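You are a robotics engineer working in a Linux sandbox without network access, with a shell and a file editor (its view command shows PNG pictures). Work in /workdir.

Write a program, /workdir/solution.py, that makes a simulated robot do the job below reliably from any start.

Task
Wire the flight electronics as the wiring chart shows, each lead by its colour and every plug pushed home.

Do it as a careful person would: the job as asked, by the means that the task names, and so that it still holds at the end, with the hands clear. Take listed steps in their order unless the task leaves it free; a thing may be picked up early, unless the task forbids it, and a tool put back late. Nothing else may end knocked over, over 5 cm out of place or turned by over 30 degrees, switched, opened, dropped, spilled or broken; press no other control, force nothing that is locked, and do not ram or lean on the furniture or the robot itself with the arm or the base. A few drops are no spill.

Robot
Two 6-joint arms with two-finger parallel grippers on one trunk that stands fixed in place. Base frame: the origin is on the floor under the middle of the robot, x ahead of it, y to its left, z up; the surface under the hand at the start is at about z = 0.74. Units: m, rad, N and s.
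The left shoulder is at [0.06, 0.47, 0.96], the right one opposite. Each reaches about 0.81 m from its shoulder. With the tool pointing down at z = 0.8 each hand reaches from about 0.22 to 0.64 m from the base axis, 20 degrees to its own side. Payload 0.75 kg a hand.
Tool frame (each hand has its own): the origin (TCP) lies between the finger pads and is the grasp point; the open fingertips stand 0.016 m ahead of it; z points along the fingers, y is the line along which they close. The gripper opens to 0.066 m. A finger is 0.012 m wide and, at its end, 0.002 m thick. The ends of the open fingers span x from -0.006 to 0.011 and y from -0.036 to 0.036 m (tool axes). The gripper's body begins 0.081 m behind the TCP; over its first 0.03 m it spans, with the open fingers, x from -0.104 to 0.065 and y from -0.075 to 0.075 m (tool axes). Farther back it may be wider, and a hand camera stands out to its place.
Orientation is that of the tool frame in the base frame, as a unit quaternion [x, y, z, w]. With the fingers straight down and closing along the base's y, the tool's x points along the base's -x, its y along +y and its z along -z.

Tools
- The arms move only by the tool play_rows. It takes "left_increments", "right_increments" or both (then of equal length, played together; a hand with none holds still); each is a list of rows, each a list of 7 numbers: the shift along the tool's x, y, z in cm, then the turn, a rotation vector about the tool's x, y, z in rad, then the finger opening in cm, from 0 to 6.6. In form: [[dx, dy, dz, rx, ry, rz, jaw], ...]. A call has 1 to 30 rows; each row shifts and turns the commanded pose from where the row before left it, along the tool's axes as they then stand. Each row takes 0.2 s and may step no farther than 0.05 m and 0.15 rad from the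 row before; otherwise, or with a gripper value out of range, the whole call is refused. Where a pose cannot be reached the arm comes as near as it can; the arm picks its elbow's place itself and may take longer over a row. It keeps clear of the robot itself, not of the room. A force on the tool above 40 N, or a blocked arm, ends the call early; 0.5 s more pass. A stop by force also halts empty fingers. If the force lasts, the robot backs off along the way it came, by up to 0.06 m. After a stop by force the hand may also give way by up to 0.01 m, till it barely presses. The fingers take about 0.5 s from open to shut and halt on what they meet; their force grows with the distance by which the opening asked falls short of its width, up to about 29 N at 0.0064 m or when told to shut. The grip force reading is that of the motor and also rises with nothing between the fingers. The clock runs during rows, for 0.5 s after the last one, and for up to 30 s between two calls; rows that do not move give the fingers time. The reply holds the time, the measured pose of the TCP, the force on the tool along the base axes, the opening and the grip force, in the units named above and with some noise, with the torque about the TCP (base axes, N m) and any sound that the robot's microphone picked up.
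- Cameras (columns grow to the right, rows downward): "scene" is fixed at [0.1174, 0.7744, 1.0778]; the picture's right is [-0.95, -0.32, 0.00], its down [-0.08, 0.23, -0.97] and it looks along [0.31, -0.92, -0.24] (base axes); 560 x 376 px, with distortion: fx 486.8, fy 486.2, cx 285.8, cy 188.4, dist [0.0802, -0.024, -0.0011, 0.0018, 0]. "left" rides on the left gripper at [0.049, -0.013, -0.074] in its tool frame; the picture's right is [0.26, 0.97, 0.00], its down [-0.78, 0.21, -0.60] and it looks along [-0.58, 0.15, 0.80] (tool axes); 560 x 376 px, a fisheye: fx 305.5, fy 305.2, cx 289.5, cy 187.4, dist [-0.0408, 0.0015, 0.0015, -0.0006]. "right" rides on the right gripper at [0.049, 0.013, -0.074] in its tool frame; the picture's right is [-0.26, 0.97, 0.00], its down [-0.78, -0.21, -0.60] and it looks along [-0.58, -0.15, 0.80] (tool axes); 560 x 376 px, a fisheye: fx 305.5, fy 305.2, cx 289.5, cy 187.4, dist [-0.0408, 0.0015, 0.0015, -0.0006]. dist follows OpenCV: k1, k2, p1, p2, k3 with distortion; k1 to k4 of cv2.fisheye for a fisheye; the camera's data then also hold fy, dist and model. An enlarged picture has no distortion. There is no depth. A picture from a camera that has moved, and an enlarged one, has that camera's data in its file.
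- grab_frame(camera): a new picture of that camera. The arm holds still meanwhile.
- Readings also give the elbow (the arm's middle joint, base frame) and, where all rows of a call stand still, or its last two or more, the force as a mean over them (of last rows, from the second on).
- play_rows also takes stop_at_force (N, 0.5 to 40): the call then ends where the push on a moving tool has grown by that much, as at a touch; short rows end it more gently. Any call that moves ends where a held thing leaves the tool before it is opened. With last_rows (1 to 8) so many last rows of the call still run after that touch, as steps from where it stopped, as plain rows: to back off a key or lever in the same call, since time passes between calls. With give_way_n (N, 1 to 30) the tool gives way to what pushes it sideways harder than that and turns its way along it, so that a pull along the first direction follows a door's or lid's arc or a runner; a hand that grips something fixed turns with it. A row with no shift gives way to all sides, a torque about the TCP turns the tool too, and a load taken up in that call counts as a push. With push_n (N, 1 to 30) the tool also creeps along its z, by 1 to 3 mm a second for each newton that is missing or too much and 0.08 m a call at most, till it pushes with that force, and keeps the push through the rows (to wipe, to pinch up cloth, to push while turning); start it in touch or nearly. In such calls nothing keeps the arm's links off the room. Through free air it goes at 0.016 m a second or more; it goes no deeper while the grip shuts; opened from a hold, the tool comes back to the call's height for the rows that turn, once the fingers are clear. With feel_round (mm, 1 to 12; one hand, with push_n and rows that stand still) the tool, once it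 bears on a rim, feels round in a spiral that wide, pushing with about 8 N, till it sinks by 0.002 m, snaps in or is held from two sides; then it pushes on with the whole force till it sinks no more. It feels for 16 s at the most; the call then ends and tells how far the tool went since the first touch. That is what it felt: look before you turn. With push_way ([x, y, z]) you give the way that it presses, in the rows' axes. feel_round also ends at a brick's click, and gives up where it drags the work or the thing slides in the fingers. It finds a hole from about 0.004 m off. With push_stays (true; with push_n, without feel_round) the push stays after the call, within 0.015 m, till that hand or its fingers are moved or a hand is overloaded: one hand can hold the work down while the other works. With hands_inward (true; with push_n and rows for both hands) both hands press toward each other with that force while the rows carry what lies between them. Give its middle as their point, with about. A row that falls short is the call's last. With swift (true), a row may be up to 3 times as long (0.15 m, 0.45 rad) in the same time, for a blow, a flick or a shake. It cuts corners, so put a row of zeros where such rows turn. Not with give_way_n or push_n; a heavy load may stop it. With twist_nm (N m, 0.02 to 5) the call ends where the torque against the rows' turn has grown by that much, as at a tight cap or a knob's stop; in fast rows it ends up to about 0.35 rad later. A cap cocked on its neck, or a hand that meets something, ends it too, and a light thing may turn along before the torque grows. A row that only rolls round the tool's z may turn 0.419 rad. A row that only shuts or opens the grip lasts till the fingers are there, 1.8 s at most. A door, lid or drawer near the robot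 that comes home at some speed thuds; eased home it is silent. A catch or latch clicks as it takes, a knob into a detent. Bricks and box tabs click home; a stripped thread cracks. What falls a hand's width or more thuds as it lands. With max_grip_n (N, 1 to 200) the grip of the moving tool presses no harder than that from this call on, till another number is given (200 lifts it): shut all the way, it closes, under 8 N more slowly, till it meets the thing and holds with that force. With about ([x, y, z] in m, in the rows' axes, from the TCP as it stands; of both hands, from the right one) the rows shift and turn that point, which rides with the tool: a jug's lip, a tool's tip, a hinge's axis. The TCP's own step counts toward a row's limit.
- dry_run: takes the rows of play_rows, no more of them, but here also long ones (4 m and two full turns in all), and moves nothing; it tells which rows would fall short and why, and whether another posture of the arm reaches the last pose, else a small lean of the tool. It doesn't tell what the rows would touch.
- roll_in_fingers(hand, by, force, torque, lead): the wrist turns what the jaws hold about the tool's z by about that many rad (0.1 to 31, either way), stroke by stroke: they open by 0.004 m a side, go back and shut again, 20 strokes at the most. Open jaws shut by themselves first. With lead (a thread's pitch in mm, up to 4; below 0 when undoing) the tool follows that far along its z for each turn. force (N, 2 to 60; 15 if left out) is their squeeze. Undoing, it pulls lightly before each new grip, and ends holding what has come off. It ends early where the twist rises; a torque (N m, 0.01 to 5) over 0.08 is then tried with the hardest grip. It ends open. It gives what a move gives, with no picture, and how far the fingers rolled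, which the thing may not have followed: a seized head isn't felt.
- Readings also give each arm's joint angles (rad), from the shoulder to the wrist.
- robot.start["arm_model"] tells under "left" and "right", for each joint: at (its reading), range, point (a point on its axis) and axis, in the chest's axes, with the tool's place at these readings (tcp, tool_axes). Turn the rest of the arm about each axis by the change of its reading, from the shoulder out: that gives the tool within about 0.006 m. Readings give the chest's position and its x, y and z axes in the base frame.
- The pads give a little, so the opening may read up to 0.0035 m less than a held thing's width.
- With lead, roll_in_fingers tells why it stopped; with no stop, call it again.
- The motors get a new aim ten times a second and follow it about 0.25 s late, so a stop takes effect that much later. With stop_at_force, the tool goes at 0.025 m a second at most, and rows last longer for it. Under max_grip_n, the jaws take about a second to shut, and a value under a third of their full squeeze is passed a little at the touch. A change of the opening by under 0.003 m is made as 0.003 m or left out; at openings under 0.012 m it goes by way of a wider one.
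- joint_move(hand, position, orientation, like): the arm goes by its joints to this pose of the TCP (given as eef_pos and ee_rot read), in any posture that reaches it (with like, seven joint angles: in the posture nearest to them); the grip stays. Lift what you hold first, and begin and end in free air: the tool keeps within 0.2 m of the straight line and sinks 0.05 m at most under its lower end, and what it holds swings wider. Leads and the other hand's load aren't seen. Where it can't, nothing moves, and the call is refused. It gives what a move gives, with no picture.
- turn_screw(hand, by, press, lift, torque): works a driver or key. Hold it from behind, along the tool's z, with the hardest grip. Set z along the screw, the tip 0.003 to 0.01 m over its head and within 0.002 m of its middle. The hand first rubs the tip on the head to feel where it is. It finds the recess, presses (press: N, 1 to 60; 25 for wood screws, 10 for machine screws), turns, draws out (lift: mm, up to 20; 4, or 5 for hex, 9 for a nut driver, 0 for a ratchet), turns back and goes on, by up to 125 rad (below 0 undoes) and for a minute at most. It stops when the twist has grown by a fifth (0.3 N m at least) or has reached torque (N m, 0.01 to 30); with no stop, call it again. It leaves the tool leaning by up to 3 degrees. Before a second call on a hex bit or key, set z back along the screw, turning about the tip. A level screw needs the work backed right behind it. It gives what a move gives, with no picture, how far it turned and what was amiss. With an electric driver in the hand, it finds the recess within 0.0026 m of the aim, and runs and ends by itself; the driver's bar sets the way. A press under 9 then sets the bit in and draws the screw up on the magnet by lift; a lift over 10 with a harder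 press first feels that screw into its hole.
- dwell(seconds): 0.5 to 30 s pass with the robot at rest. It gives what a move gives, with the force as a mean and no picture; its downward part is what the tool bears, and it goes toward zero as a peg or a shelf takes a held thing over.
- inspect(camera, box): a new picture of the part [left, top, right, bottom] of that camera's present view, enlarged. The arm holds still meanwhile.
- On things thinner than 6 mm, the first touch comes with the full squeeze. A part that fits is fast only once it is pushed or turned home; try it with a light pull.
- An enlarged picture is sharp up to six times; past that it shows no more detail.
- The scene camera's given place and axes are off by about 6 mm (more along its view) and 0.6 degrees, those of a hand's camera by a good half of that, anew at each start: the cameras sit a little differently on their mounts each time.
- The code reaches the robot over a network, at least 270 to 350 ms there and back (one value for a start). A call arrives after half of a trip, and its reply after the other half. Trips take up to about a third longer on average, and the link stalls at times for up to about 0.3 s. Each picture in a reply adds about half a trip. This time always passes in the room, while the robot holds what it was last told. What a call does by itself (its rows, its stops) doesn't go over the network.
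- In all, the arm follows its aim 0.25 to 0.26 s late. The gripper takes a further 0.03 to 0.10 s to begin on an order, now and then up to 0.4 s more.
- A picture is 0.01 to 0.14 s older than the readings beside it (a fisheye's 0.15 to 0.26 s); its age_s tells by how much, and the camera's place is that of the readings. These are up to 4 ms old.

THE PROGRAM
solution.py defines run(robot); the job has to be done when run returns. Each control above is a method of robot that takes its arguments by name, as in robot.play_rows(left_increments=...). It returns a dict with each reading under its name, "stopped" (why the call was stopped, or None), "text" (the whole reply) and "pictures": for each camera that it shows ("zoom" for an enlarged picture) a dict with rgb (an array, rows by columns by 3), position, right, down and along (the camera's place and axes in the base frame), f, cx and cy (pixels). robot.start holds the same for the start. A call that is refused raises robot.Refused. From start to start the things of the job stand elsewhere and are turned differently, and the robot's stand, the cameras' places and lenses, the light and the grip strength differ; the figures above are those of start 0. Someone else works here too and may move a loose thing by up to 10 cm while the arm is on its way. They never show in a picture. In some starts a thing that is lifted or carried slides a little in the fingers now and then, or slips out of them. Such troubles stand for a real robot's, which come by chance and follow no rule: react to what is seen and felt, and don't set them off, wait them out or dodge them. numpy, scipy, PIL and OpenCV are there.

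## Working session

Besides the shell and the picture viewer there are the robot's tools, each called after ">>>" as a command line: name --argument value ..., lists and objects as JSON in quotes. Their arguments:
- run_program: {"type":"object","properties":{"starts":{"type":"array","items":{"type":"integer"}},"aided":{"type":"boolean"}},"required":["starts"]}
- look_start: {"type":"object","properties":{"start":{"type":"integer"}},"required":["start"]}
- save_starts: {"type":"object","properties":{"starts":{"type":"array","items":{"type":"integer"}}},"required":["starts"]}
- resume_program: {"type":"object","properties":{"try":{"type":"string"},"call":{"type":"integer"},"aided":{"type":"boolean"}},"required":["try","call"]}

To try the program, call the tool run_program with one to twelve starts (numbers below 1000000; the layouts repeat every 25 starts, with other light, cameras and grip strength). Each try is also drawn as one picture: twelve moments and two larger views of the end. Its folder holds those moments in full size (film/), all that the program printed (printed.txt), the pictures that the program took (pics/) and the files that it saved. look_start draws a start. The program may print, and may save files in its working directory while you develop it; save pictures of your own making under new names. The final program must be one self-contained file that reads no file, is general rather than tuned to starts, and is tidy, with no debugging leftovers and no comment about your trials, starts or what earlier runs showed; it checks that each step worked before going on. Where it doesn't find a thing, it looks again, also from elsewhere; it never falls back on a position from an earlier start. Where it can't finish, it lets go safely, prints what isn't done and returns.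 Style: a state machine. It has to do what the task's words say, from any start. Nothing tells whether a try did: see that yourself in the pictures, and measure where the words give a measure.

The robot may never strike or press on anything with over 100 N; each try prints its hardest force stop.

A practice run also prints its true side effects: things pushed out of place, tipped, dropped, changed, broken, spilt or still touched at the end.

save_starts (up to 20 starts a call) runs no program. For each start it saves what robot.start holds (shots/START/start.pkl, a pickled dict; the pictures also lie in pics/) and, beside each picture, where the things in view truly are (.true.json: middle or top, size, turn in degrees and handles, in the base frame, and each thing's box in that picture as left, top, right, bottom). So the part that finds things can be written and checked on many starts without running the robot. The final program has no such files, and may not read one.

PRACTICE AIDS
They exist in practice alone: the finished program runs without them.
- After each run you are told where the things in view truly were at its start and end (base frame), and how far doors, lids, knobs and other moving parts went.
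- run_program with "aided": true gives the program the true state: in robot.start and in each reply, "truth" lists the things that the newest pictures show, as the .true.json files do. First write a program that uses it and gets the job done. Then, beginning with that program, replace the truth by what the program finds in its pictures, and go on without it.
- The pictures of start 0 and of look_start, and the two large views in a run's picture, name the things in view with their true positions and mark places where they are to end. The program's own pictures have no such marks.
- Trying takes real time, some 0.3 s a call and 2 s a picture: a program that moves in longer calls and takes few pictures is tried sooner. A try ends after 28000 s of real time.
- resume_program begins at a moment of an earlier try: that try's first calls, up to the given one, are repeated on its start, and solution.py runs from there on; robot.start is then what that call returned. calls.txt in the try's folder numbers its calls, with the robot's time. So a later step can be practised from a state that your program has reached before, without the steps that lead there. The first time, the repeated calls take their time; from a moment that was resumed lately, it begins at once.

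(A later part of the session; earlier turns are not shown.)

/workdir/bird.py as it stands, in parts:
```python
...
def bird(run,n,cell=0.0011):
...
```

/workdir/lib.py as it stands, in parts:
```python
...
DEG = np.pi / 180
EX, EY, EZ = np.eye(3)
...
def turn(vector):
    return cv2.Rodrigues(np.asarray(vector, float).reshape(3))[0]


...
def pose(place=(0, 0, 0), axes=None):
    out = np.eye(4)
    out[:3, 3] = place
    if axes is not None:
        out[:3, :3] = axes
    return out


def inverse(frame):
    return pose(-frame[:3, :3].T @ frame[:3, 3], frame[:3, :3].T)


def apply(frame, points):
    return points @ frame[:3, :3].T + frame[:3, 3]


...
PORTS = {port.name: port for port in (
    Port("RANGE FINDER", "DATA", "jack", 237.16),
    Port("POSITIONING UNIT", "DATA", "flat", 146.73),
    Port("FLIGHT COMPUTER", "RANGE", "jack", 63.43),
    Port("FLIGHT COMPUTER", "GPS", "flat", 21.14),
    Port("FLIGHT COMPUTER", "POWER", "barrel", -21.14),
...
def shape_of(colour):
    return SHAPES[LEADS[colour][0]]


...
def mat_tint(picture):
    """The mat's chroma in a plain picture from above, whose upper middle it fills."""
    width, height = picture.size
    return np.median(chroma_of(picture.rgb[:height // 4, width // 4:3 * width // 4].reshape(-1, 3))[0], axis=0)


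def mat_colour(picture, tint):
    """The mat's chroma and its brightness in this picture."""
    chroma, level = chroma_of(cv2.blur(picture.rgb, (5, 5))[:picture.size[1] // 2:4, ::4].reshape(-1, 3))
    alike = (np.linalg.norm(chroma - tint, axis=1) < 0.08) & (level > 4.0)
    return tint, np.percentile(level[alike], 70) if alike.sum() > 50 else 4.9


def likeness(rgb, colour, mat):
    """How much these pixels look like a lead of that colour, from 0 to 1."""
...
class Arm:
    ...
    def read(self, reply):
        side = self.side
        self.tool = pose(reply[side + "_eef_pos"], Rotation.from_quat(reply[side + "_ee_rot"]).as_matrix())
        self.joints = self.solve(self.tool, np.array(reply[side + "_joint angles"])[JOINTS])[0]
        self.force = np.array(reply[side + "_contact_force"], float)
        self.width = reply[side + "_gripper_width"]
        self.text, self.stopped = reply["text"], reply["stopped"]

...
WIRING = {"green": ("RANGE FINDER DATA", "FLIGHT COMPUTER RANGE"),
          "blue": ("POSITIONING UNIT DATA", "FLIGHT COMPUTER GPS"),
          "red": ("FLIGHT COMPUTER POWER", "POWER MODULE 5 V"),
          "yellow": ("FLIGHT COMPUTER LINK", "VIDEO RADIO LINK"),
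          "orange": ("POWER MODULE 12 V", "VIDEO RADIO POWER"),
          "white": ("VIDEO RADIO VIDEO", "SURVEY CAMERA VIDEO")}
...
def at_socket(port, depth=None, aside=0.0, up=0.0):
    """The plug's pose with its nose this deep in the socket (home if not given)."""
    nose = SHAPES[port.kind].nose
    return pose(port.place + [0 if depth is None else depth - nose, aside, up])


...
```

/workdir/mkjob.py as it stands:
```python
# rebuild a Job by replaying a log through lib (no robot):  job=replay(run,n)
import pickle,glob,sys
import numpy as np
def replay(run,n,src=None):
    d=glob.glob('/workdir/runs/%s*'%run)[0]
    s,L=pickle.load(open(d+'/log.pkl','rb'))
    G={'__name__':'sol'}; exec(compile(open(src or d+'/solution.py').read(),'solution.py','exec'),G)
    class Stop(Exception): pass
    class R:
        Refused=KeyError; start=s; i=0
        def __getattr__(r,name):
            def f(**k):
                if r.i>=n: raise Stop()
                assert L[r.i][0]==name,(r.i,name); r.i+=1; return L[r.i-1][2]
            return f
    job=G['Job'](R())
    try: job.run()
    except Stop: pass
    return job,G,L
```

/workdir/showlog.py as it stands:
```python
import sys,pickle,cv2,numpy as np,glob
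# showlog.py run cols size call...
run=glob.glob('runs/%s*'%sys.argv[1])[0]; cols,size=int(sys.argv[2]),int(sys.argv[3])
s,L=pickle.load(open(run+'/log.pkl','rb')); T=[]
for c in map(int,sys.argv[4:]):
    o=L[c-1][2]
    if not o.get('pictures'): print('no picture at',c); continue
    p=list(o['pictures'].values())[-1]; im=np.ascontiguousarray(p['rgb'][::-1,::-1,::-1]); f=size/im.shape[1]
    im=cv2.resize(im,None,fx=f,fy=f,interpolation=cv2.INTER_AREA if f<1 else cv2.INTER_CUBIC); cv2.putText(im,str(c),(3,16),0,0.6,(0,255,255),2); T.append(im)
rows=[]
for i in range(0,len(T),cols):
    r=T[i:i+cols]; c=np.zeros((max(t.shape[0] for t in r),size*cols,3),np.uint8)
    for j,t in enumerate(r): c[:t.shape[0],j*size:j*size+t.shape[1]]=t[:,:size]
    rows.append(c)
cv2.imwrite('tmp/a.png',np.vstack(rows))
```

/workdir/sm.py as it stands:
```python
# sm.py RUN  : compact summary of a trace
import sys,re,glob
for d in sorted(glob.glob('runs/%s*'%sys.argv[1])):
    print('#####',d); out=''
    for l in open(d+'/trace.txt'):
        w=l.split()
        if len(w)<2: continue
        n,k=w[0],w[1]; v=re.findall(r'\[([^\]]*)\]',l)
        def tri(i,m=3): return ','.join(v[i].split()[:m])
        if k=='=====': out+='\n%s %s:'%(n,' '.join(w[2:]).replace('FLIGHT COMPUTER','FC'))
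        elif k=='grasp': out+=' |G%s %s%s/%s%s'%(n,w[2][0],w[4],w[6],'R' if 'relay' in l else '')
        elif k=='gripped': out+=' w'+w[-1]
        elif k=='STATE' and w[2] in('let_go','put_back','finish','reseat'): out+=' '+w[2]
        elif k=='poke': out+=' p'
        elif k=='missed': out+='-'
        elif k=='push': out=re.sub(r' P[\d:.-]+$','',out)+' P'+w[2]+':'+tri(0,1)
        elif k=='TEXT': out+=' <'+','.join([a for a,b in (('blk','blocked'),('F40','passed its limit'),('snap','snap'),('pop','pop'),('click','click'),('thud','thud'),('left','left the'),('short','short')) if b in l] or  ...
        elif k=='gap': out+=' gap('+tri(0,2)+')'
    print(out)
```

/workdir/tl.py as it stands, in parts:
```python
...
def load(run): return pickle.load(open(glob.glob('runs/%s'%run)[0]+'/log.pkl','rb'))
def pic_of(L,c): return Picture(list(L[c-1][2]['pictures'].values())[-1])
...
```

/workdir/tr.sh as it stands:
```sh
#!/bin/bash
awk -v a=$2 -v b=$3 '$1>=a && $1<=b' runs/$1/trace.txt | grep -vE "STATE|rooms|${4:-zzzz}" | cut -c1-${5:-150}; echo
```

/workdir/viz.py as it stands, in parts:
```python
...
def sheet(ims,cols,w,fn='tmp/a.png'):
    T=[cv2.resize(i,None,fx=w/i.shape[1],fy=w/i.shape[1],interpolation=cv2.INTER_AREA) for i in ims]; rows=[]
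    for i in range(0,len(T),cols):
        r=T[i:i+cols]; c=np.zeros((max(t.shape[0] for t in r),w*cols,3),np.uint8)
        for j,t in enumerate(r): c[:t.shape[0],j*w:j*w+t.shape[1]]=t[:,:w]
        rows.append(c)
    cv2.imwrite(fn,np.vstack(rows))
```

View /workdir/start0/pics/000_scene.png

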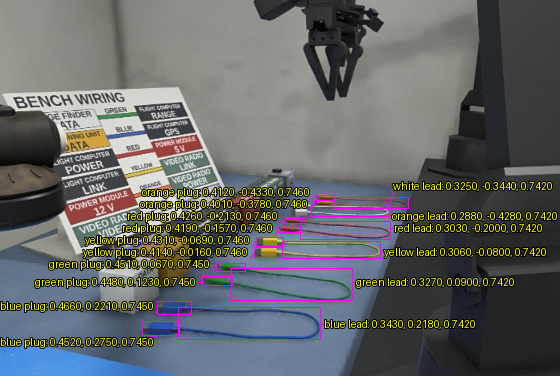

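```bash
cd /workdir && python3 sm.py 019; python3 ps.py 019; ls runs/019_start3 runs/019_start3/film | head -40; grep -h lying runs/019*/trace.txt
```

```text
##### runs/019_start1

16 green FC RANGE: |G19 l25/18 w9.5 p P17:9.6 <snap> P20:13.4 gap(-0.7,9.6)
42 green RANGE FINDER DATA: |G44 l15/18 w9.7 p P20:7.6 <snap> P23:11.4 gap(-0.4,9.7)
68 blue FC GPS: |G70 l40/18 |G74 l40/18 |G78 l35/18
80 blue POSITIONING UNIT DATA: |G82 l15/18 w16.0 p P20:4.0 <snap> P23:8.1 gap(-0.2,9.7)
107 red FC POWER: |G110 r25/18 |G114 r25/18 |G118 r25/18
120 red POWER MODULE 5 V: |G122 r15/18 |G126 r15/18 w10.7 p P29:11.7 <F40> P32:13.5 gap(2.8,7.5)
155 white SURVEY CAMERA VIDEO: |G159 r15/18 w18.0 p P20:11.7 <F40> P23:16.2 gap(-0.0,0.0)
187 white SURVEY CAMERA VIDEO: |G193 r15/18 w18.0 p P17:3.9 <snap> P20:6.9 gap(-0.2,9.8)
218 orange POWER MODULE 12 V: |G220 r15/18 w10.5 p P29:14.9 <F40> P32:16.2 gap(5.1,7.9)
249 orange VIDEO RADIO POWER: |G251 r15/15R w10.5 let_go |G263 r15/18 w10.7 p P20:6.9 <snap> P23:9.1 gap(-0.5,9.5)
289 white VIDEO RADIO VIDEO: <F40> <F40> |G311 r15/18 w18.0 p P14:1.5- p P17:4.5 <snap> P20:8.1 gap(-0.4,9.7)
344 yellow FC LINK: |G346 l45/18R w16.0 let_go |G357 r15/34R w0.0 let_go |G370 r15/34R w0.0 let_go
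381 yellow VIDEO RADIO LINK: |G383 r15/18 w16.0 p P20:7.1 <snap> P23:11.1 gap(0.3,9.6) finish
##### runs/019_start2

16 green FC RANGE: |G19 l20/18 w9.5 p P17:8.9 <snap> P20:13.2 gap(-0.1,9.8)
42 green RANGE FINDER DATA: |G44 l15/18 w9.5 p P17:7.6 <snap> P20:11.7 gap(-0.7,9.0)
69 blue FC GPS: |G71 l35/18 w16.0 p P14:6.7 <snap> P17:9.2 gap(-0.5,10.0)
94 blue POSITIONING UNIT DATA: |G96 l45/21 w15.8 p P14:1.7- p P11:2.5 <snap> P14:5.9 gap(-0.0,9.9)
127 red FC POWER: |G130 r25/18 w10.5 p P17:4.9 <snap> P20:9.3 gap(-0.1,9.6)
153 red POWER MODULE 5 V: |G155 r15/18 w10.7 p P17:4.6 <snap> P20:8.6 gap(-0.8,8.8)
179 white SURVEY CAMERA VIDEO: |G185 r15/18 w17.7 p P14:3.5 <snap> P17:7.2 gap(-0.4,9.6)
207 orange POWER MODULE 12 V: |G209 r15/18 w10.5 p P26:4.4 <F40> P29:4.7 gap(5.6,8.1)
235 orange VIDEO RADIO POWER: |G237 r15/18 w10.5 p P26:7.0 <F40> P29:7.5 gap(1.1,9.4)
263 white VIDEO RADIO VIDEO: |G267 r15/9R w18.0 let_go |G286 r15/15 w17.7 put_back let_go |G303 r15/15 w18.0 p- p- <F40> <F40> <F40> <F40> <F40> p <F40>- <F40> <F40> <F40> <F40> <F40> p <F40>- put_back let_go
348 yellow FC LINK: |G350 r20/15 w16.0 p P14:1.1- p P14:0.4- p P17:3.9 <F40> P20:2.5 gap(-0.0,0.0)
397 yellow FC LINK: |G403 r35/50R |G407 r5/50R w2.0 let_go
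414 yellow VIDEO RADIO LINK: |G416 r15/15 w17.0 <pop> p P14:1.0- p P20:7.8 <snap> P23:12.1 gap(0.7,8.5) finish
##### runs/019_start3

16 green FC RANGE: |G19 l25/18 w9.4 p P23:9.6 <F40> P26:9.8 gap(3.3,9.9)
44 green RANGE FINDER DATA: |G46 l15/18 w9.6 p P14:6.9 <snap> P17:10.4 gap(-0.3,9.6)
69 blue FC GPS: |G71 l35/18 w15.8 p P23:5.0 <F40,snap> P26:9.3 gap(-0.2,9.9)
98 blue POSITIONING UNIT DATA: |G100 l15/18 w15.8 p P20:3.7 <snap> P23:7.8 gap(-0.6,9.5)
124 red FC POWER: |G127 r30/18 w10.6 p P20:4.7 <snap> P23:8.4 gap(-0.2,9.6)
153 red POWER MODULE 5 V: |G155 r15/18 w10.6 p P14:2.2- p P26:7.0 <F40,snap> P29:9.1 gap(-0.3,9.5)
191 white SURVEY CAMERA VIDEO: |G193 r15/18 w17.8 p P17:4.0 <snap> P20:6.8 gap(-0.5,9.7)
218 orange POWER MODULE 12 V: |G220 r15/18 w10.8 p P20:5.4 <snap> P23:9.0 gap(-0.6,9.4)
244 orange VIDEO RADIO POWER: |G246 r15/18 |G250 r15/18 |G254 r15/18R w10.6 let_go
261 white VIDEO RADIO VIDEO: |G263 r15/18 w17.8 p P17:4.7 <snap> P20:8.6 gap(-0.5,9.6)
286 yellow FC LINK: |G288 r25/18 w15.8 p P14:7.0 <snap> P17:11.0 gap(0.5,9.7)
311 yellow VIDEO RADIO LINK: |G313 r15/18R w15.8 let_go |G322 r15/9R w15.8 <pop> let_go |G333 r15/18 w16.1 p P20:6.6 <snap> P23:10.6 gap(0.4,9.8) finish
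##### runs/019_start5

16 green FC RANGE: |G19 l15/18 w9.6 p P23:6.5 <F40> P26:6.6 gap(4.8,7.1)
46 green RANGE FINDER DATA: |G48 l15/18 w9.6 p P26:7.9 <snap> P29:12.4 gap(-0.4,9.0)
74 blue FC GPS: |G76 l25/18 w15.9 p P17:4.1 <snap> P20:8.1 gap(-0.6,9.5)
101 blue POSITIONING UNIT DATA: |G103 l15/18 w15.9 p P17:2.8 <snap> P20:6.8 gap(-0.4,9.4)
126 red FC POWER: |G129 r15/18R w10.7 let_go |G138 r15/18R w10.7 let_go |G147 r20/18 w10.7 p P14:2.2- p P14:4.4 <snap> P17:9.0 gap(-0.1,9.6)
179 red POWER MODULE 5 V: |G181 r15/18 w10.7 p P23:8.3 <snap> P26:10.1 gap(-0.9,9.4)
206 white SURVEY CAMERA VIDEO: |G208 r15/18 w17.7 p P23:5.1 <snap> P26:8.9 gap(-0.6,9.6)
233 orange POWER MODULE 12 V: |G235 r15/18 w10.7 p P23:7.8 <snap> P26:9.7 gap(-0.4,9.5)
260 orange VIDEO RADIO POWER: |G262 r20/21 <F40> w15.4 let_go |G279 r25/21 w10.7 <pop> p P20:5.5 <snap> P23:9.7 gap(-0.3,9.8)
303 white VIDEO RADIO VIDEO: |G305 r15/21 w17.7 p P14:4.8 <snap> P17:8.6 gap(-0.5,9.6)
329 yellow FC LINK: |G331 r15/18 w15.7 p P20:6.3 <snap> P23:11.3 gap(0.3,9.8)
355 yellow VIDEO RADIO LINK: |G357 r15/18 w15.7 p P17:7.8 <snap> P20:11.3 gap(0.3,9.8) finish
t5 b FLIGPS l25 1.3/-0.5 2.9/-0.4 4.1/-0.6 | 20  snap pitch -0>0
t2 b FLIGPS l35 1.5/-0.1 4.2/-0.0 9.2/+0.2 | 17  snap pitch 0>1
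t3 b FLIGPS l35 1.5/-1.2 2.3/-1.6 3.3/-1.3 5.0/-1.1 | 26  snap pitch -0>6
t1 b POSDAT l15 -0.2/-0.2 2.3/-0.3 3.5/-0.4 8.1/+0.0 | 23  snap pitch -1>-1
t3 b POSDAT l15 -0.1/-0.4 1.2/-0.8 3.3/-0.9 7.8/+0.0 | 23  snap pitch -0>1
t5 b POSDAT l15 -0.3/-0.0 1.9/-0.1 2.8/-0.1 | 20  snap pitch -0>-1
t2 b POSDAT l45 -0.1/-0.1 1.3/+0.1 | 14  miss
t2 b POSDAT l45 0.5/+0.4 2.5/+0.2 | 14  snap pitch -0>-0
t5 g FLIRAN l15 1.0/-0.8 1.7/-1.0 5.2/+1.0 6.5/+1.0 | 26  STOP pitch 0>3
t2 g FLIRAN l20 2.6/-0.3 6.5/+0.0 8.9/+0.1 | 20  snap pitch -1>-0
t1 g FLIRAN l25 2.3/-0.6 6.3/-0.0 9.6/-0.3 | 20  snap pitch -1>-0
t3 g FLIRAN l25 0.7/-0.3 4.1/-0.8 8.2/+0.3 9.6/+0.5 | 26  STOP pitch -0>2
t1 g RANDAT l15 0.6/+0.0 2.1/+0.2 6.3/+1.6 11.4/+1.6 | 23  snap pitch -0>1
t2 g RANDAT l15 0.5/+0.4 4.7/+0.6 7.6/+0.4 | 20  snap pitch -0>-0
t3 g RANDAT l15 0.4/+0.3 4.7/+0.4 10.4/+0.7 | 17  snap pitch -1>-1
t5 g RANDAT l15 0.4/+0.3 4.6/+0.7 6.4/+0.5 7.1/+0.6 12.4/+1.0 | 29  snap pitch 0>1
t1 o POWV r15 -0.5/+0.2 2.4/+0.7 3.7/+1.1 4.4/+1.9 14.9/+6.1 | 32  STOP pitch 1>-0
t2 o POWV r15 0.8/-1.2 1.3/-1.4 2.9/-0.5 4.0/+0.4 4.7/+0.6 | 29  STOP pitch 1>7
t3 o POWV r15 -0.6/+0.1 1.2/+0.0 4.5/-0.2 9.0/+1.1 | 23  snap pitch -0>2
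t5 o POWV r15 0.1/-0.5 3.7/-0.8 4.7/-0.6 7.8/+0.3 | 26  snap pitch -0>2
t1 o VIDPOW r15 0.3/-0.2 3.1/-0.5 4.7/-0.1 9.1/+1.6 | 23  snap pitch -1>-0
t2 o VIDPOW r15 0.0/-0.7 1.4/-1.1 4.5/-1.5 5.4/-1.1 7.5/-0.6 | 29  STOP pitch 1>3
t5 o VIDPOW r25 0.1/-0.2 1.4/+0.2 5.1/+1.6 9.7/+1.8 | 23  snap pitch 0>4
t5 r FLIPOW r20 0.5/-0.2 1.7/-0.6 | 14  miss
t5 r FLIPOW r20 1.4/+0.1 3.5/-0.2 9.0/+0.0 | 17  snap pitch 1>1
t2 r FLIPOW r25 0.7/-0.6 2.6/-1.3 4.9/-1.4 | 20  snap pitch 0>1
t3 r FLIPOW r30 1.2/-0.3 3.0/-0.1 3.9/-0.3 8.4/+0.2 | 23  snap pitch 0>1
t1 r POWV r15 0.3/-0.1 2.1/+0.0 4.5/+0.1 5.2/+0.3 11.7/+2.2 | 32  STOP pitch 2>1
t2 r POWV r15 0.5/-1.0 3.2/-1.4 4.6/-1.8 | 20  snap pitch 0>2
t3 r POWV r15 0.6/-0.2 1.4/-0.1 | 14  miss
t3 r POWV r15 1.0/-0.4 2.4/-0.4 4.3/+0.4 5.4/+0.8 9.1/+1.7 | 29  snap pitch 1>1
t5 r POWV r15 0.4/-0.5 1.4/-0.6 4.7/+0.9 8.3/+1.3 | 26  snap pitch -1>0
t1 w SURVID r15 1.2/+0.6 3.2/+0.7 5.9/+1.6 16.2/+6.1 | 23  STOP pitch 1>-1
t1 w SURVID r15 0.6/+0.9 1.7/+1.1 3.9/+0.8 | 20  snap pitch -0>-0
t2 w SURVID r15 1.2/-0.1 2.8/-0.7 7.2/-0.5 | 17  snap pitch -0>-0
t3 w SURVID r15 0.4/-0.0 1.8/-0.1 4.0/-0.2 | 20  snap pitch -1>-1
t5 w SURVID r15 0.0/+0.5 1.7/+0.4 3.5/+0.1 5.1/-0.1 | 26  snap pitch -0>-0
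t1 w VIDVID r15 -0.2/-1.2 1.0/-0.8 | 14  miss
t1 w VIDVID r15 -0.0/+0.7 1.4/+0.6 4.5/+0.7 | 20  snap pitch -2>-3
t3 w VIDVID r15 0.3/+0.3 2.0/+0.2 4.7/+0.1 | 20  snap pitch 0>-0
t5 w VIDVID r15 0.6/+0.5 3.8/+0.0 8.6/+0.1 | 17  snap pitch 1>-0
t5 y FLILIN r15 1.6/-0.7 4.8/-0.6 6.0/-0.5 11.3/+1.4 | 23  snap pitch -3>0
t2 y FLILIN r20 -0.7/-0.6 0.2/-1.3 | 14  miss
t2 y FLILIN r20 -0.5/-0.9 0.1/-1.3 | 14  miss
t2 y FLILIN r20 2.4/-0.7 3.5/-1.5 3.9/-1.8 | 20  STOP pitch -4>-5
t3 y FLILIN r25 0.5/-0.1 6.1/-0.2 11.0/-0.2 | 17  snap pitch -1>-1
t1 y VIDLIN r15 0.8/+0.1 4.2/+0.2 6.0/+0.3 11.1/+1.0 | 23  snap pitch -1>0
t2 y VIDLIN r15 -0.7/-1.4 0.4/-1.3 | 14  miss
t2 y VIDLIN r15 1.1/-0.5 3.1/-0.5 6.7/+0.5 12.1/+0.4 | 23  snap pitch 0>0
t3 y VIDLIN r15 -0.3/+0.2 1.3/+0.4 5.5/+0.7 10.6/+1.1 | 23  snap pitch -1>-1
t5 y VIDLIN r15 1.4/-0.0 5.1/+0.0 7.8/+0.0 | 20  snap pitch -0>-1
5 0.4(3.5); 8 -0.3(0.7); 11 -0.3(0.7); 14 -0.1(0.7); 17 0.0(0.8); 20 0.2(0.9); 23 0.9(1.3); 26 0.9(0.7); 29 1.8(2.1); runs/019_start3:
calls.txt
film
film.png
log.pkl
pics
printed.txt
solution.py
trace.txt

runs/019_start3/film:
00_0s.png
01_23s.png
02_63s.png
03_86s.png
04_110s.png
05_143s.png
06_206s.png
07_257s.png
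08_319s.png
09_399s.png
10_546s.png
11_615s.png
16 lying {'green': [(-122, 35, 20), (-109, 95, 10)], 'blue': [(-50, 261, 0), (-58, 204, -10)], 'red': [(-74, -193, -20), (-56, -140, -20)], 'yellow': [(-48, 1, 0), (-43, -53, 0)], 'orange': [(-94, -346, 0), (-95, -403, 0)], 'white': [(-156, -163, 0), (-331, 179, -70)]}
16 lying {'green': [(-80, 113, 10), (-77, 55, 0)], 'blue': [(-44, 270, -10), (-56, 215, -10)], 'red': [(-106, -190, -30), (-80, -139, -20)], 'yellow': [(-99, -44, 0)], 'orange': [(-160, -420, -20), (-142, -367, -20)], 'white': [(-126, -262, 0), (-132, -318, 0)]}
16 lying {'green': [(-85, 131, -10), (-97, 76, -10)], 'blue': [(-43, 200, 30), (-72, 248, 30)], 'red': [(-142, -170, -20), (-128, -114, -20)], 'yellow': [(-81, 22, 0), (-81, -35, 0)], 'orange': [(-80, -414, 30), (-109, -366, 30)], 'white': [(-119, -291, -20), (-98, -238, -20)]}
16 lying {'green': [(-118, 85, -10), (-132, 30, -10)], 'blue': [(-107, 241, 10), (-100, 185, 10)], 'red': [(-115, -188, 0), (-113, -135, -10)], 'yellow': [(-70, -58, 20)], 'orange': [(-47, -427, 20), (-65, -374, 20)], 'white': [(-97, -271, 10), (-86, -327, 10)]}
```

View /workdir/runs/019_start5/film.png

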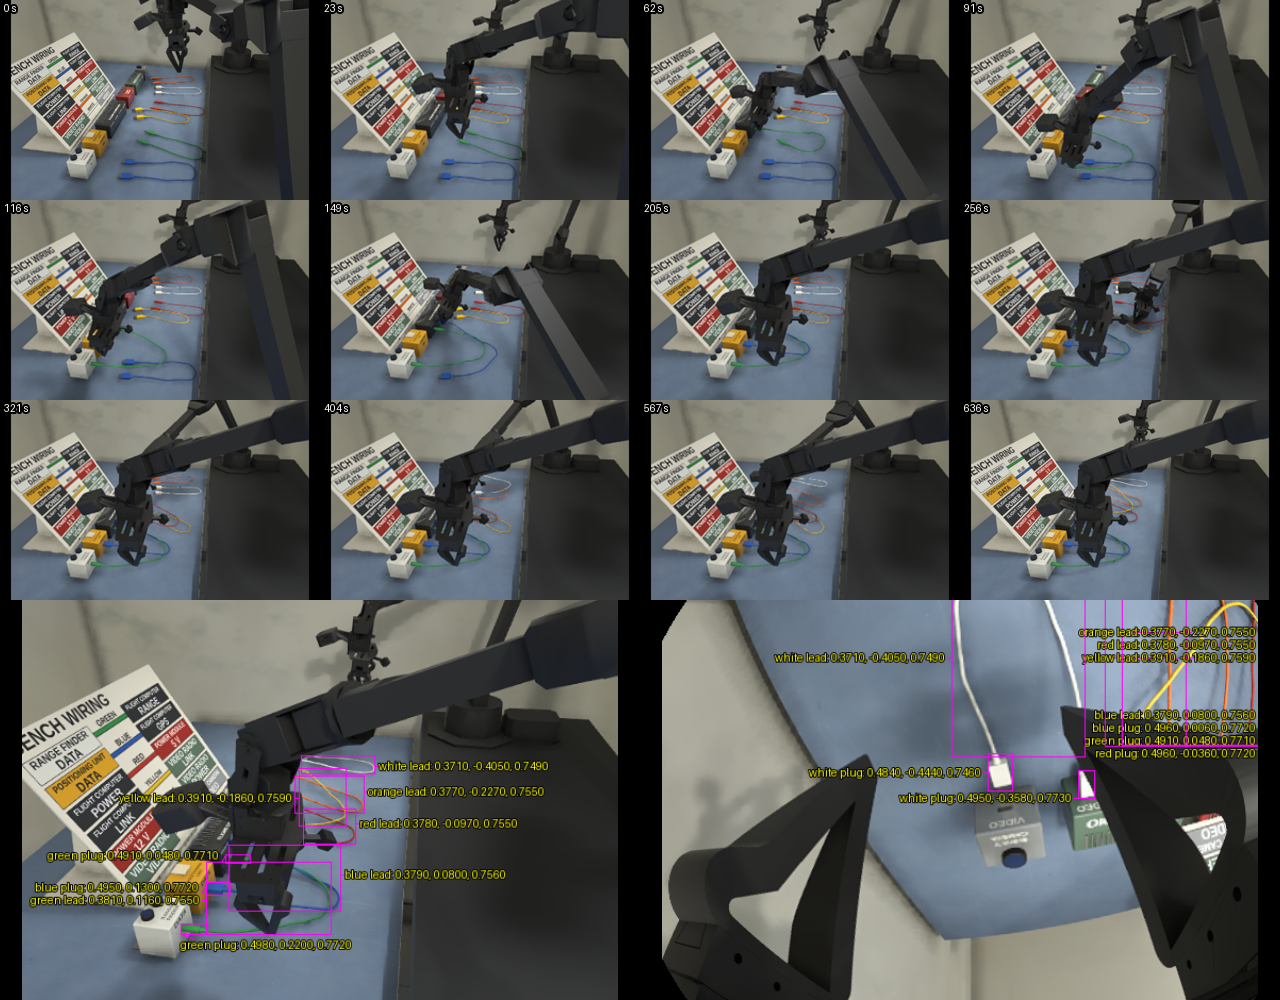

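```bash
cd /workdir && cat tl.py | head -30; cat > t_cord.py <<'EOF'
from tl import *
import re
from bird import bird
from mkjob import replay
def cord_between(first,second,shape,L=0.38,n=40):
    t=np.linspace(0,1,n)[:,None]
    ends=[apply(p,shape.back*EX) for p in (first,second)]
    best=None
    for reach in np.arange(0.02,0.3,0.01):
        a,b=ends[0]-reach*first[:3,0],ends[1]-reach*second[:3,0]
        c=(1-t)**3*ends[0]+3*t*(1-t)**2*a+3*t*t*(1-t)*b+t**3*ends[1]
        if np.linalg.norm(np.diff(c,axis=0),axis=1).sum()>L: break
    return c
ims=[]
for a in sys.argv[1:]:
    run,n=a.split(':'); n=int(n)
    d=glob.glob('runs/%s*'%run)[0]; T=open(d+'/trace.txt').read().split('\n')
    im=bird(run,n)
    s,L=load(d[5:]); TT='\n'.join(T)
    b=np.array(re.search(r'bench \[(.*?)\]',TT).group(1).split(),float); bench=pose(b[:3]/1000,turn(b[3:]*DEG))
    e=np.array(re.search(r'^%d fix .*?\[(.*?)\]'%n,TT,re.M).group(1).split(),float)
    p=pic_of(L,n); r=inverse(bench)@p.read; cam=pose(r[:3,3]+e[:3]/1000,r[:3,:3]@turn(e[3:]/57)); y0=round(cam[1,3]/0.05)*0.05
    # state from trace
    lying=eval(re.search(r'lying (\{.*\})',TT).group(1)); seated=set(); cur=None
    for l in T:
        w=l.split()
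        if len(w)<2 or int(w[0])>=n: continue
        if w[1]=='=====': cur=' '.join(w[3:])
        if w[1]=='gap': seated.add(cur)
    for col,names in WIRING.items():
        if not any(x in seated for x in names): continue
        P=sorted(lying[col],key=lambda q:-q[1]); ends=[]
        if len(P)<2 and not all(x in seated for x in names): continue
        for k,x in enumerate(names):
            ends.append(at_socket(PORTS[x]) if x in seated else pose([P[k][0]/1000,P[k][1]/1000,0.005],turn(P[k][2]*DEG*EZ))@pose(0.015*EX))
        c=cord_between(*ends,shape_of(col))
        for q in c: cv2.circle(im,(int((y0+0.2-q[1])/0.0011),int((0.02-q[0])/0.0011)),2,dict(green=(0,255,0),blue=(255,0,0),red=(0,0,255),orange=(0,140,255),yellow=(0,255,255),white=(255,255,255))[col],-1)
    ims.append(im)
sheet(ims,min(3,len(ims)),ims[0].shape[1])
EOF
for s in 1 2 3 5; do echo -n "$s: "; grep -E " found " runs/019_start$s/trace.txt | awk '{printf "%s ",$1}'; echo; done
```

```text
import pickle,glob,sys,time
from lib import *
from viz import *
np.set_printoptions(suppress=True,precision=2,linewidth=170)
def show(T): return np.r_[T[:3,3]*1000,turn_of(T[:3,:3])/DEG].round(2)
def load(run): return pickle.load(open(glob.glob('runs/%s'%run)[0]+'/log.pkl','rb'))
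def pic_of(L,c): return Picture(list(L[c-1][2]['pictures'].values())[-1])
def tool_of(L,c):
    side=L[c-1][1]['camera']; o=L[c-1][3]
    return pose(o[side+'_eef_pos'],Rotation.from_quat(o[side+'_ee_rot']).as_matrix())
1: 19 44 70 74 78 82 110 114 118 122 126 159 193 220 251 263 301 311 346 357 370 383 
2: 19 44 71 96 130 155 185 209 237 267 286 303 350 401 403 407 416 
3: 19 46 71 100 127 155 193 220 246 250 254 263 288 313 322 333 
5: 19 48 76 103 129 138 147 181 208 235 262 271 279 305 331 357 
```

```bash
cd /workdir && python3 t_cord.py 019_start1:44 019_start1:82 019_start1:251 019_start3:100 019_start3:246 019_start3:313 019_start5:103 019_start5:262 019_start5:357
```

```text
(no output)
```

View /workdir/tmp/a.png

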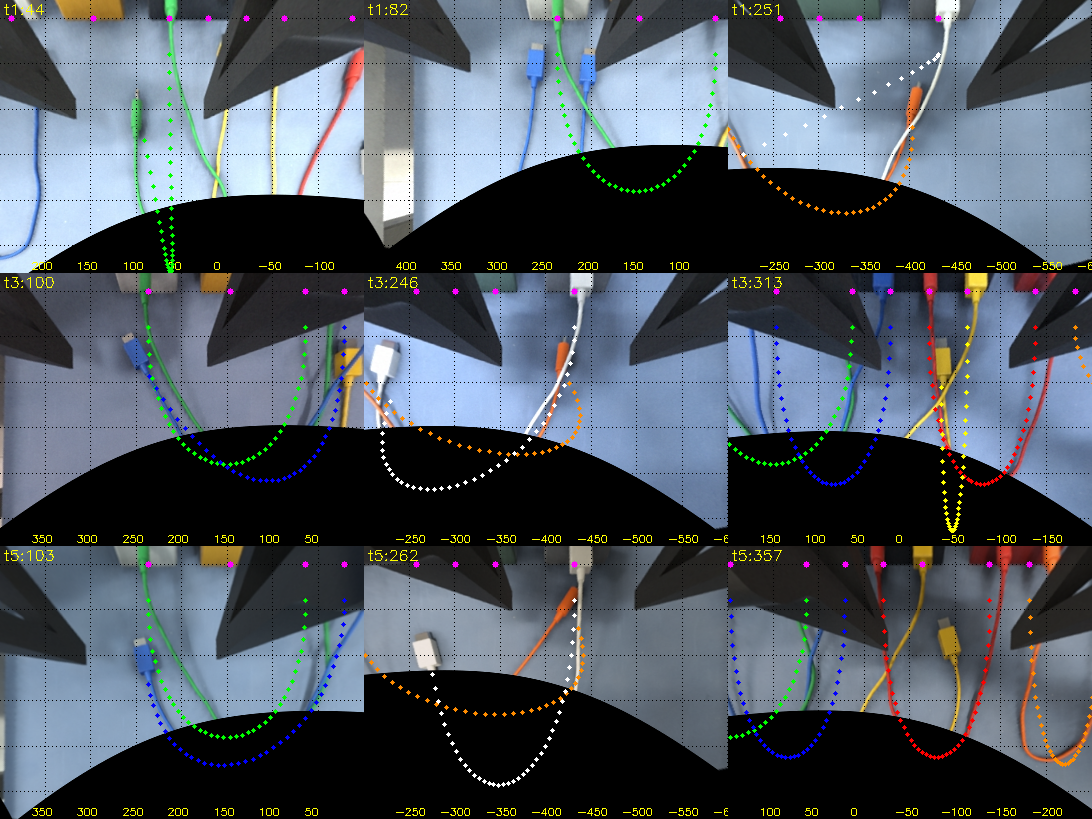

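```bash
cd /workdir && for s in 1 2 3 5; do grep -E " hover " runs/019_start$s/trace.txt | awk -v s=$s '{z=$5; m=$NF; if (m<0.75 || z>11 || z<3) print s": "$0}'; done; python3 showlog.py 019_start1 4 280 72 112 116 161 124 359 372 195
```

```text
1: 21 hover [-102.2 42.2 15.4 0.4 0.6 20.9] 0.96
1: 72 hover [-49.7 205.0 2.3 0.1 -0.6 -5.8] 0.21
1: 76 hover [-45.0 204.3 2.2 43.4 1.6 -7.6] 0.37
1: 80 hover [-1.3 203.3 -8.9 -29.5 -1.4 21.9] 0.29
1: 112 hover [-42.2 -142.8 6.1 0.0 0.0 -18.5] 0.00
1: 116 hover [-41.7 -143.0 6.1 0.0 0.0 -17.9] 0.00
1: 120 hover [-42.5 -143.1 6.1 0.0 0.0 -18.4] 0.00
1: 124 hover [-59.5 -196.0 6.1 0.0 0.0 -18.0] 0.00
1: 161 hover [-137.8 -205.6 4.6 33.8 -2.7 4.3] 0.61
1: 163 hover [-144.1 -204.3 13.4 -2.7 -2.1 4.5] 0.45
1: 313 hover [-145.3 -145.6 4.9 1.2 -0.7 37.2] 0.54
1: 359 hover [-96.9 -33.0 19.3 -4.6 -3.7 -11.9] 0.43
1: 361 hover [-84.7 -36.9 9.2 6.7 -18.7 -18.6] 0.57
1: 372 hover [-87.6 -33.4 15.0 -3.0 -3.1 -16.6] 0.46
1: 376 hover [-83.8 -37.1 10.2 -0.4 2.1 -28.5] 0.46
2: 73 hover [-42.8 210.5 6.5 -0.4 1.2 -11.7] 0.73
2: 288 hover [-127.8 -267.6 -0.9 -0.8 13.2 -8.9] 0.58
2: 305 hover [-106.8 -355.6 11.2 -36.6 -1.5 -30.3] 0.58
2: 352 hover [-82.7 -41.7 9.8 0.5 0.7 3.5] 0.74
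2: 405 hover [-14.5 -65.2 4.6 -0.7 1.0 -13.8] 0.26
2: 409 hover [-13.2 -65.1 10.8 1.2 -0.1 -17.6] 0.41
2: 418 hover [-97.5 -62.3 21.0 -0.2 0.1 3.0] 0.88
3: 248 hover [-50.2 -425.1 -6.0 0.4 1.4 -13.0] 0.34
3: 252 hover [-49.2 -425.8 -6.1 0.3 1.6 -14.7] 0.37
3: 315 hover [-67.3 -36.1 5.7 0.0 -0.1 3.2] 0.55
```

View /workdir/tmp/a.png

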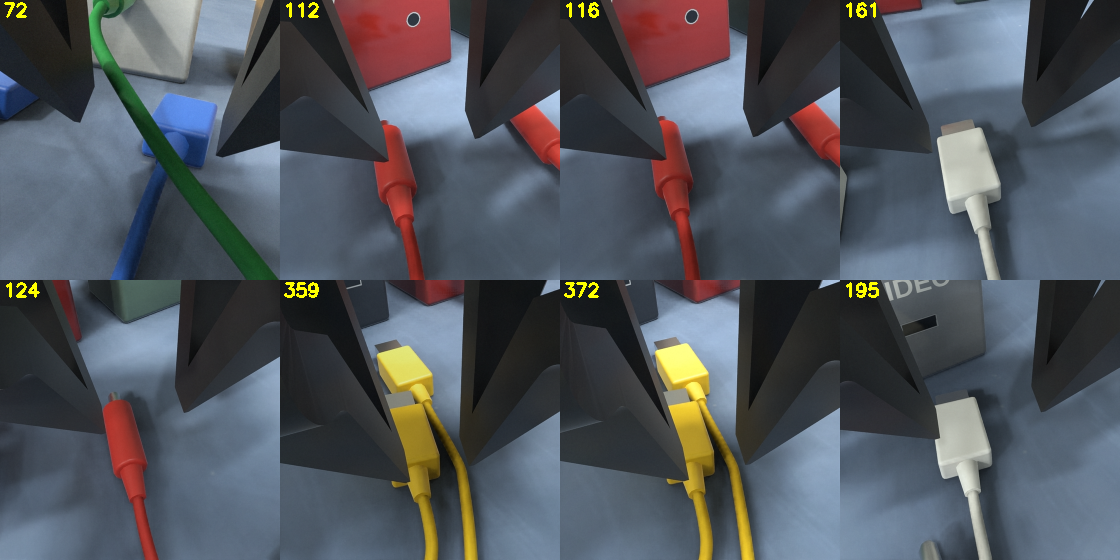

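```bash
cd /workdir && ./tr.sh 019_start1 10 22; ./tr.sh 019_start1 107 132; ./tr.sh 019_start1 155 165; python3 showlog.py 019_start1 2 560 110 122
```

```text
10 survey right 2.56 1.00 [44.3 7.6 -74.5 -25.7 -33.4 100.8]
13 survey left 4.93 0.99 [54.1 -13.1 -76.3 -31.1 -24.0 72.5]
16 survey left 1.89 0.94 [54.1 -13.2 -76.5 -31.1 -24.0 72.5]
16 bench [563.4 -14.1 732.1 -0.0 -0.0 -0.9]
16 fix r 55.3 [5.0 -1.5 -1.7 3.7 -1.8 3.9] 4.99 1.00
16 fix r 29.2 [1.3 -1.0 -1.3 2.4 -0.5 5.3] 2.56 1.00
16 fix l 56.9 [-6.9 0.1 -0.3 2.5 -0.9 -1.5] 4.93 0.99
16 fix l 29.1 [-0.7 1.5 3.2 2.4 -0.6 -2.4] 1.88 0.94
16 lying {'green': [(-122, 35, 20), (-109, 95, 10)], 'blue': [(-50, 261, 0), (-58, 204, -10)], 'red': [(-74, -193, -20), (-56, -140, -20)], 'yellow': 
16 ===== green FLIGHT COMPUTER RANGE
19 fix l 25.5 [-4.8 0.9 1.3 3.0 -0.6 -1.9] 3.81 0.76
19 found [-107.9 42.7 5.2 -0.0 0.3 21.7] 0.96
19 grasp left pitch 25 station 18 opening 25.2 aside 0.0 spare 19.9 
21 fix l 21.2 [-3.7 0.7 1.0 2.3 -0.5 -1.5] 0.10 0.32
21 hover [-102.2 42.2 15.4 0.4 0.6 20.9] 0.96
22 descended [-1.6 0.3 -0.9 0.7 -0.0 0.9]

107 fix l 12.7 [-7.2 3.5 -3.8 1.1 -0.8 -2.6] 0.77 1.00
107 gap POSITIONING UNIT DATA [-0.2 9.7 -0.1 9.7 0.8 6.7] [0.2 0.8 -0.2 0.9 -0.8 -0.6]
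107 ===== red FLIGHT COMPUTER POWER
110 fix r 23.6 [7.6 -2.6 -5.0 3.1 -1.9 4.0] 2.35 0.73
110 found [-42.2 -142.8 4.6 0.0 0.2 -18.5] 0.98
110 grasp right pitch 25 station 18 opening 26.2 aside 0.0 spare 19.4 
112 fix r 16.7 [5.8 -2.0 -3.8 2.5 -1.5 3.3] 0.15 0.64
112 hover [-42.2 -142.8 6.1 0.0 0.0 -18.5] 0.00
114 fix r 25.9 [10.0 -3.3 -2.6 3.9 -2.0 3.8] 2.48 0.82
114 found [-41.7 -143.0 3.7 -0.2 -0.1 -17.9] 0.99
114 grasp right pitch 25 station 18 opening 26.2 aside 0.0 spare 19.4 
116 fix r 16.8 [7.8 -2.6 -2.2 3.1 -1.6 3.3] 0.00 0.00
116 hover [-41.7 -143.0 6.1 0.0 0.0 -17.9] 0.00
118 fix r 25.9 [10.1 -3.7 -2.5 3.9 -1.9 3.9] 2.48 0.82
118 found [-42.5 -143.1 5.2 0.0 0.3 -18.4] 0.96
118 grasp right pitch 25 station 18 opening 26.2 aside 0.0 spare 19.4 
120 fix r 16.8 [8.2 -3.0 -2.2 3.2 -1.6 3.4] 0.00 0.00
120 hover [-42.5 -143.1 6.1 0.0 0.0 -18.4] 0.00
120 ===== red POWER MODULE 5 V
122 fix r 27.0 [6.8 -3.1 -2.5 3.3 -1.9 4.3] 3.07 0.75
122 found [-59.5 -196.0 4.0 0.0 0.2 -18.0] 0.99
122 grasp right pitch 15 station 18 opening 26.2 aside 0.0 spare 19.4 
124 fix r 16.4 [6.2 -2.8 -2.3 3.0 -1.7 3.8] 0.14 0.19
124 hover [-59.5 -196.0 6.1 0.0 0.0 -18.0] 0.00
126 fix r 25.7 [5.8 -3.0 -3.4 3.0 -1.8 4.4] 2.87 0.72
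126 found [-59.7 -196.0 4.1 0.0 0.2 -18.0] 1.00
126 grasp right pitch 15 station 18 opening 26.2 aside 0.0 spare 19.4 
128 fix r 16.6 [5.5 -2.7 -3.0 2.8 -1.6 4.0] 0.00 0.00
128 hover [-58.1 -186.4 8.0 0.0 0.2 -16.5] 0.94
130 fix r 17.2 [5.5 -2.7 -2.9 2.8 -1.6 3.9] 0.00 0.00
130 hover [-58.3 -186.2 7.9 0.0 -0.1 -16.5] 0.98
131 descended [1.1 0.1 -0.0 -0.3 0.0 -0.1]
132 gripped [3.0 1.3 -0.1 0.1 -0.4 -0.1] width 10.7

155 fix r 12.7 [7.4 -7.0 -4.4 3.1 -2.4 4.0] 1.26 0.97
155 gap POWER MODULE 5 V [2.8 7.5 3.8 8.8 3.9 8.9] [-3.9 -0.0 -1.0 0.9 -2.6 -0.9]
155 ===== white SURVEY CAMERA VIDEO
157 fix r 25.8 [8.1 -0.1 -3.3 3.3 -2.7 4.1] 4.29 0.70
159 fix r 17.8 [6.6 -0.4 -1.6 3.3 -2.6 4.4] 4.22 0.82
159 found [-139.0 -213.6 6.5 -0.0 0.0 1.2] 0.69
159 grasp right pitch 15 station 18 opening 33.4 aside 0.0 spare 15.8 
161 fix r 19.3 [6.6 -1.1 -1.9 3.2 -2.5 4.3] 0.00 0.00
161 hover [-137.8 -205.6 4.6 33.8 -2.7 4.3] 0.61
163 fix r 20.0 [6.6 -1.2 -2.0 3.2 -2.5 4.3] 0.00 0.00
163 hover [-144.1 -204.3 13.4 -2.7 -2.1 4.5] 0.45
164 descended [1.0 -0.3 -0.2 0.5 -0.6 -1.5]
165 gripped [1.5 -0.1 0.0 0.4 -0.8 -1.6] width 18.0
```

View /workdir/tmp/a.png

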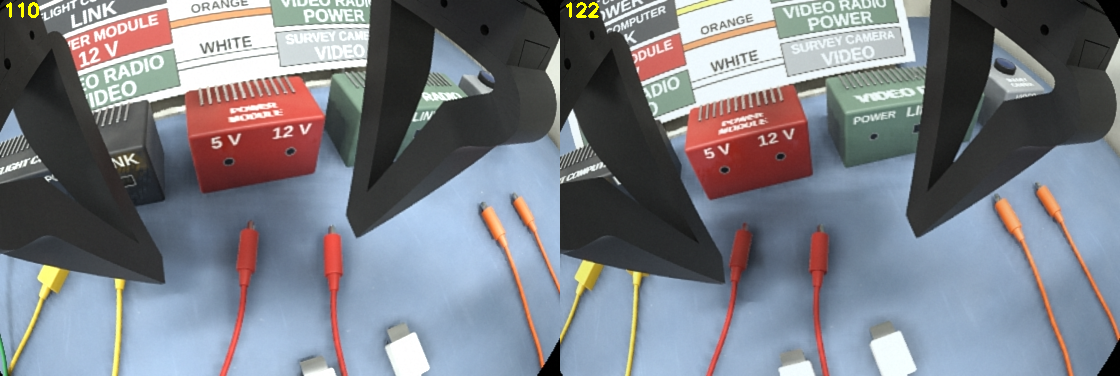

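```bash
cd /workdir && cat viz.py; cat > t_white.py <<'EOF'
from tl import *
from mkjob import replay
ims=[]
col=sys.argv[1]
for a in sys.argv[2:]:
    run,n=a.split(':'); n=int(n); s,L=load(run)
    side=L[n-1][1]['camera']
    first=[c for c in range(1,6) if L[c-1][0]=='grab_frame' and L[c-1][1]['camera']==side][0]
    p=pic_of(L,n); mat=mat_colour(p,mat_tint(pic_of(L,first)))
    al=likeness(p.rgb,col,mat)
    for im in (p.rgb[:,:,::-1],np.dstack([al*255]*3)):
        ims.append(np.ascontiguousarray(cv2.resize(im.astype(np.uint8)[::-1,::-1],(280,280),interpolation=cv2.INTER_AREA)))
    print(a,mat)
sheet(ims,4,280)
EOF
python3 t_white.py white 019_start1:163 019_start1:313 019_start2:288 019_start2:305 019_start3:195 019_start5:210
```

```text
from lib import *
def draw_plug(im,pic,colour,camera,plug,col=(255,0,255),edges=True):
    sh=shape_of(colour); V=inverse(camera)@plug
    a,b,s,n=silhouette(pic,sh,V); m=pic.project(apply(V,on_model(sh,a,b,s)))
    gain=pic.focal[0]*MM/np.linalg.norm(V[:3,3])
    e,f=colour_edges(pic,colour,m,n,0.6*gain)
    for p in m: cv2.circle(im,tuple(np.round(p*8).astype(int).tolist()),8,col,-1,cv2.LINE_AA,3)
    if edges:
        for p in e[f]: cv2.circle(im,tuple(np.round(p*8).astype(int).tolist()),10,(0,255,255),-1,cv2.LINE_AA,3)
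    for q in ([0,0,0],[sh.nose,0,0]):
        cv2.drawMarker(im,tuple(np.round(pic.project(apply(V,np.array([q])))[0]).astype(int).tolist()),(0,0,255),cv2.MARKER_CROSS,10)
def draw_ports(im,pic,camera):
    for p in PORTS.values():
        loc=apply(inverse(camera),p.points)
        if loc[:,2].min()<0.01: continue
        for q in pic.project(loc):
            if 0<=q[0]<im.shape[1] and 0<=q[1]<im.shape[0]: im[int(q[1]+.5)%im.shape[0],int(q[0]+.5)%im.shape[1]]=(0,255,0)
def bgr(pic): return np.ascontiguousarray(pic.rgb[:,:,::-1].astype(np.uint8))
def sheet(ims,cols,w,fn='tmp/a.png'):
    T=[cv2.resize(i,None,fx=w/i.shape[1],fy=w/i.shape[1],interpolation=cv2.INTER_AREA) for i in ims]; rows=[]
    for i in range(0,len(T),cols):
        r=T[i:i+cols]; c=np.zeros((max(t.shape[0] for t in r),w*cols,3),np.uint8)
        for j,t in enumerate(r): c[:t.shape[0],j*w:j*w+t.shape[1]]=t[:,:w]
        rows.append(c)
    cv2.imwrite(fn,np.vstack(rows))
019_start1:163 (array([-0.13,  0.13], dtype=float32), np.float32(4.7650714))
019_start1:313 (array([-0.13,  0.13], dtype=float32), np.float32(4.689857))
019_start2:288 (array([-0.1 ,  0.07], dtype=float32), np.float32(5.1137724))
019_start2:305 (array([-0.1 ,  0.07], dtype=float32), np.float32(4.6224294))
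019_start3:195 (array([-0.16,  0.22], dtype=float32), np.float32(4.6551175))
019_start5:210 (array([-0.08,  0.08], dtype=float32), np.float32(4.517804))
```

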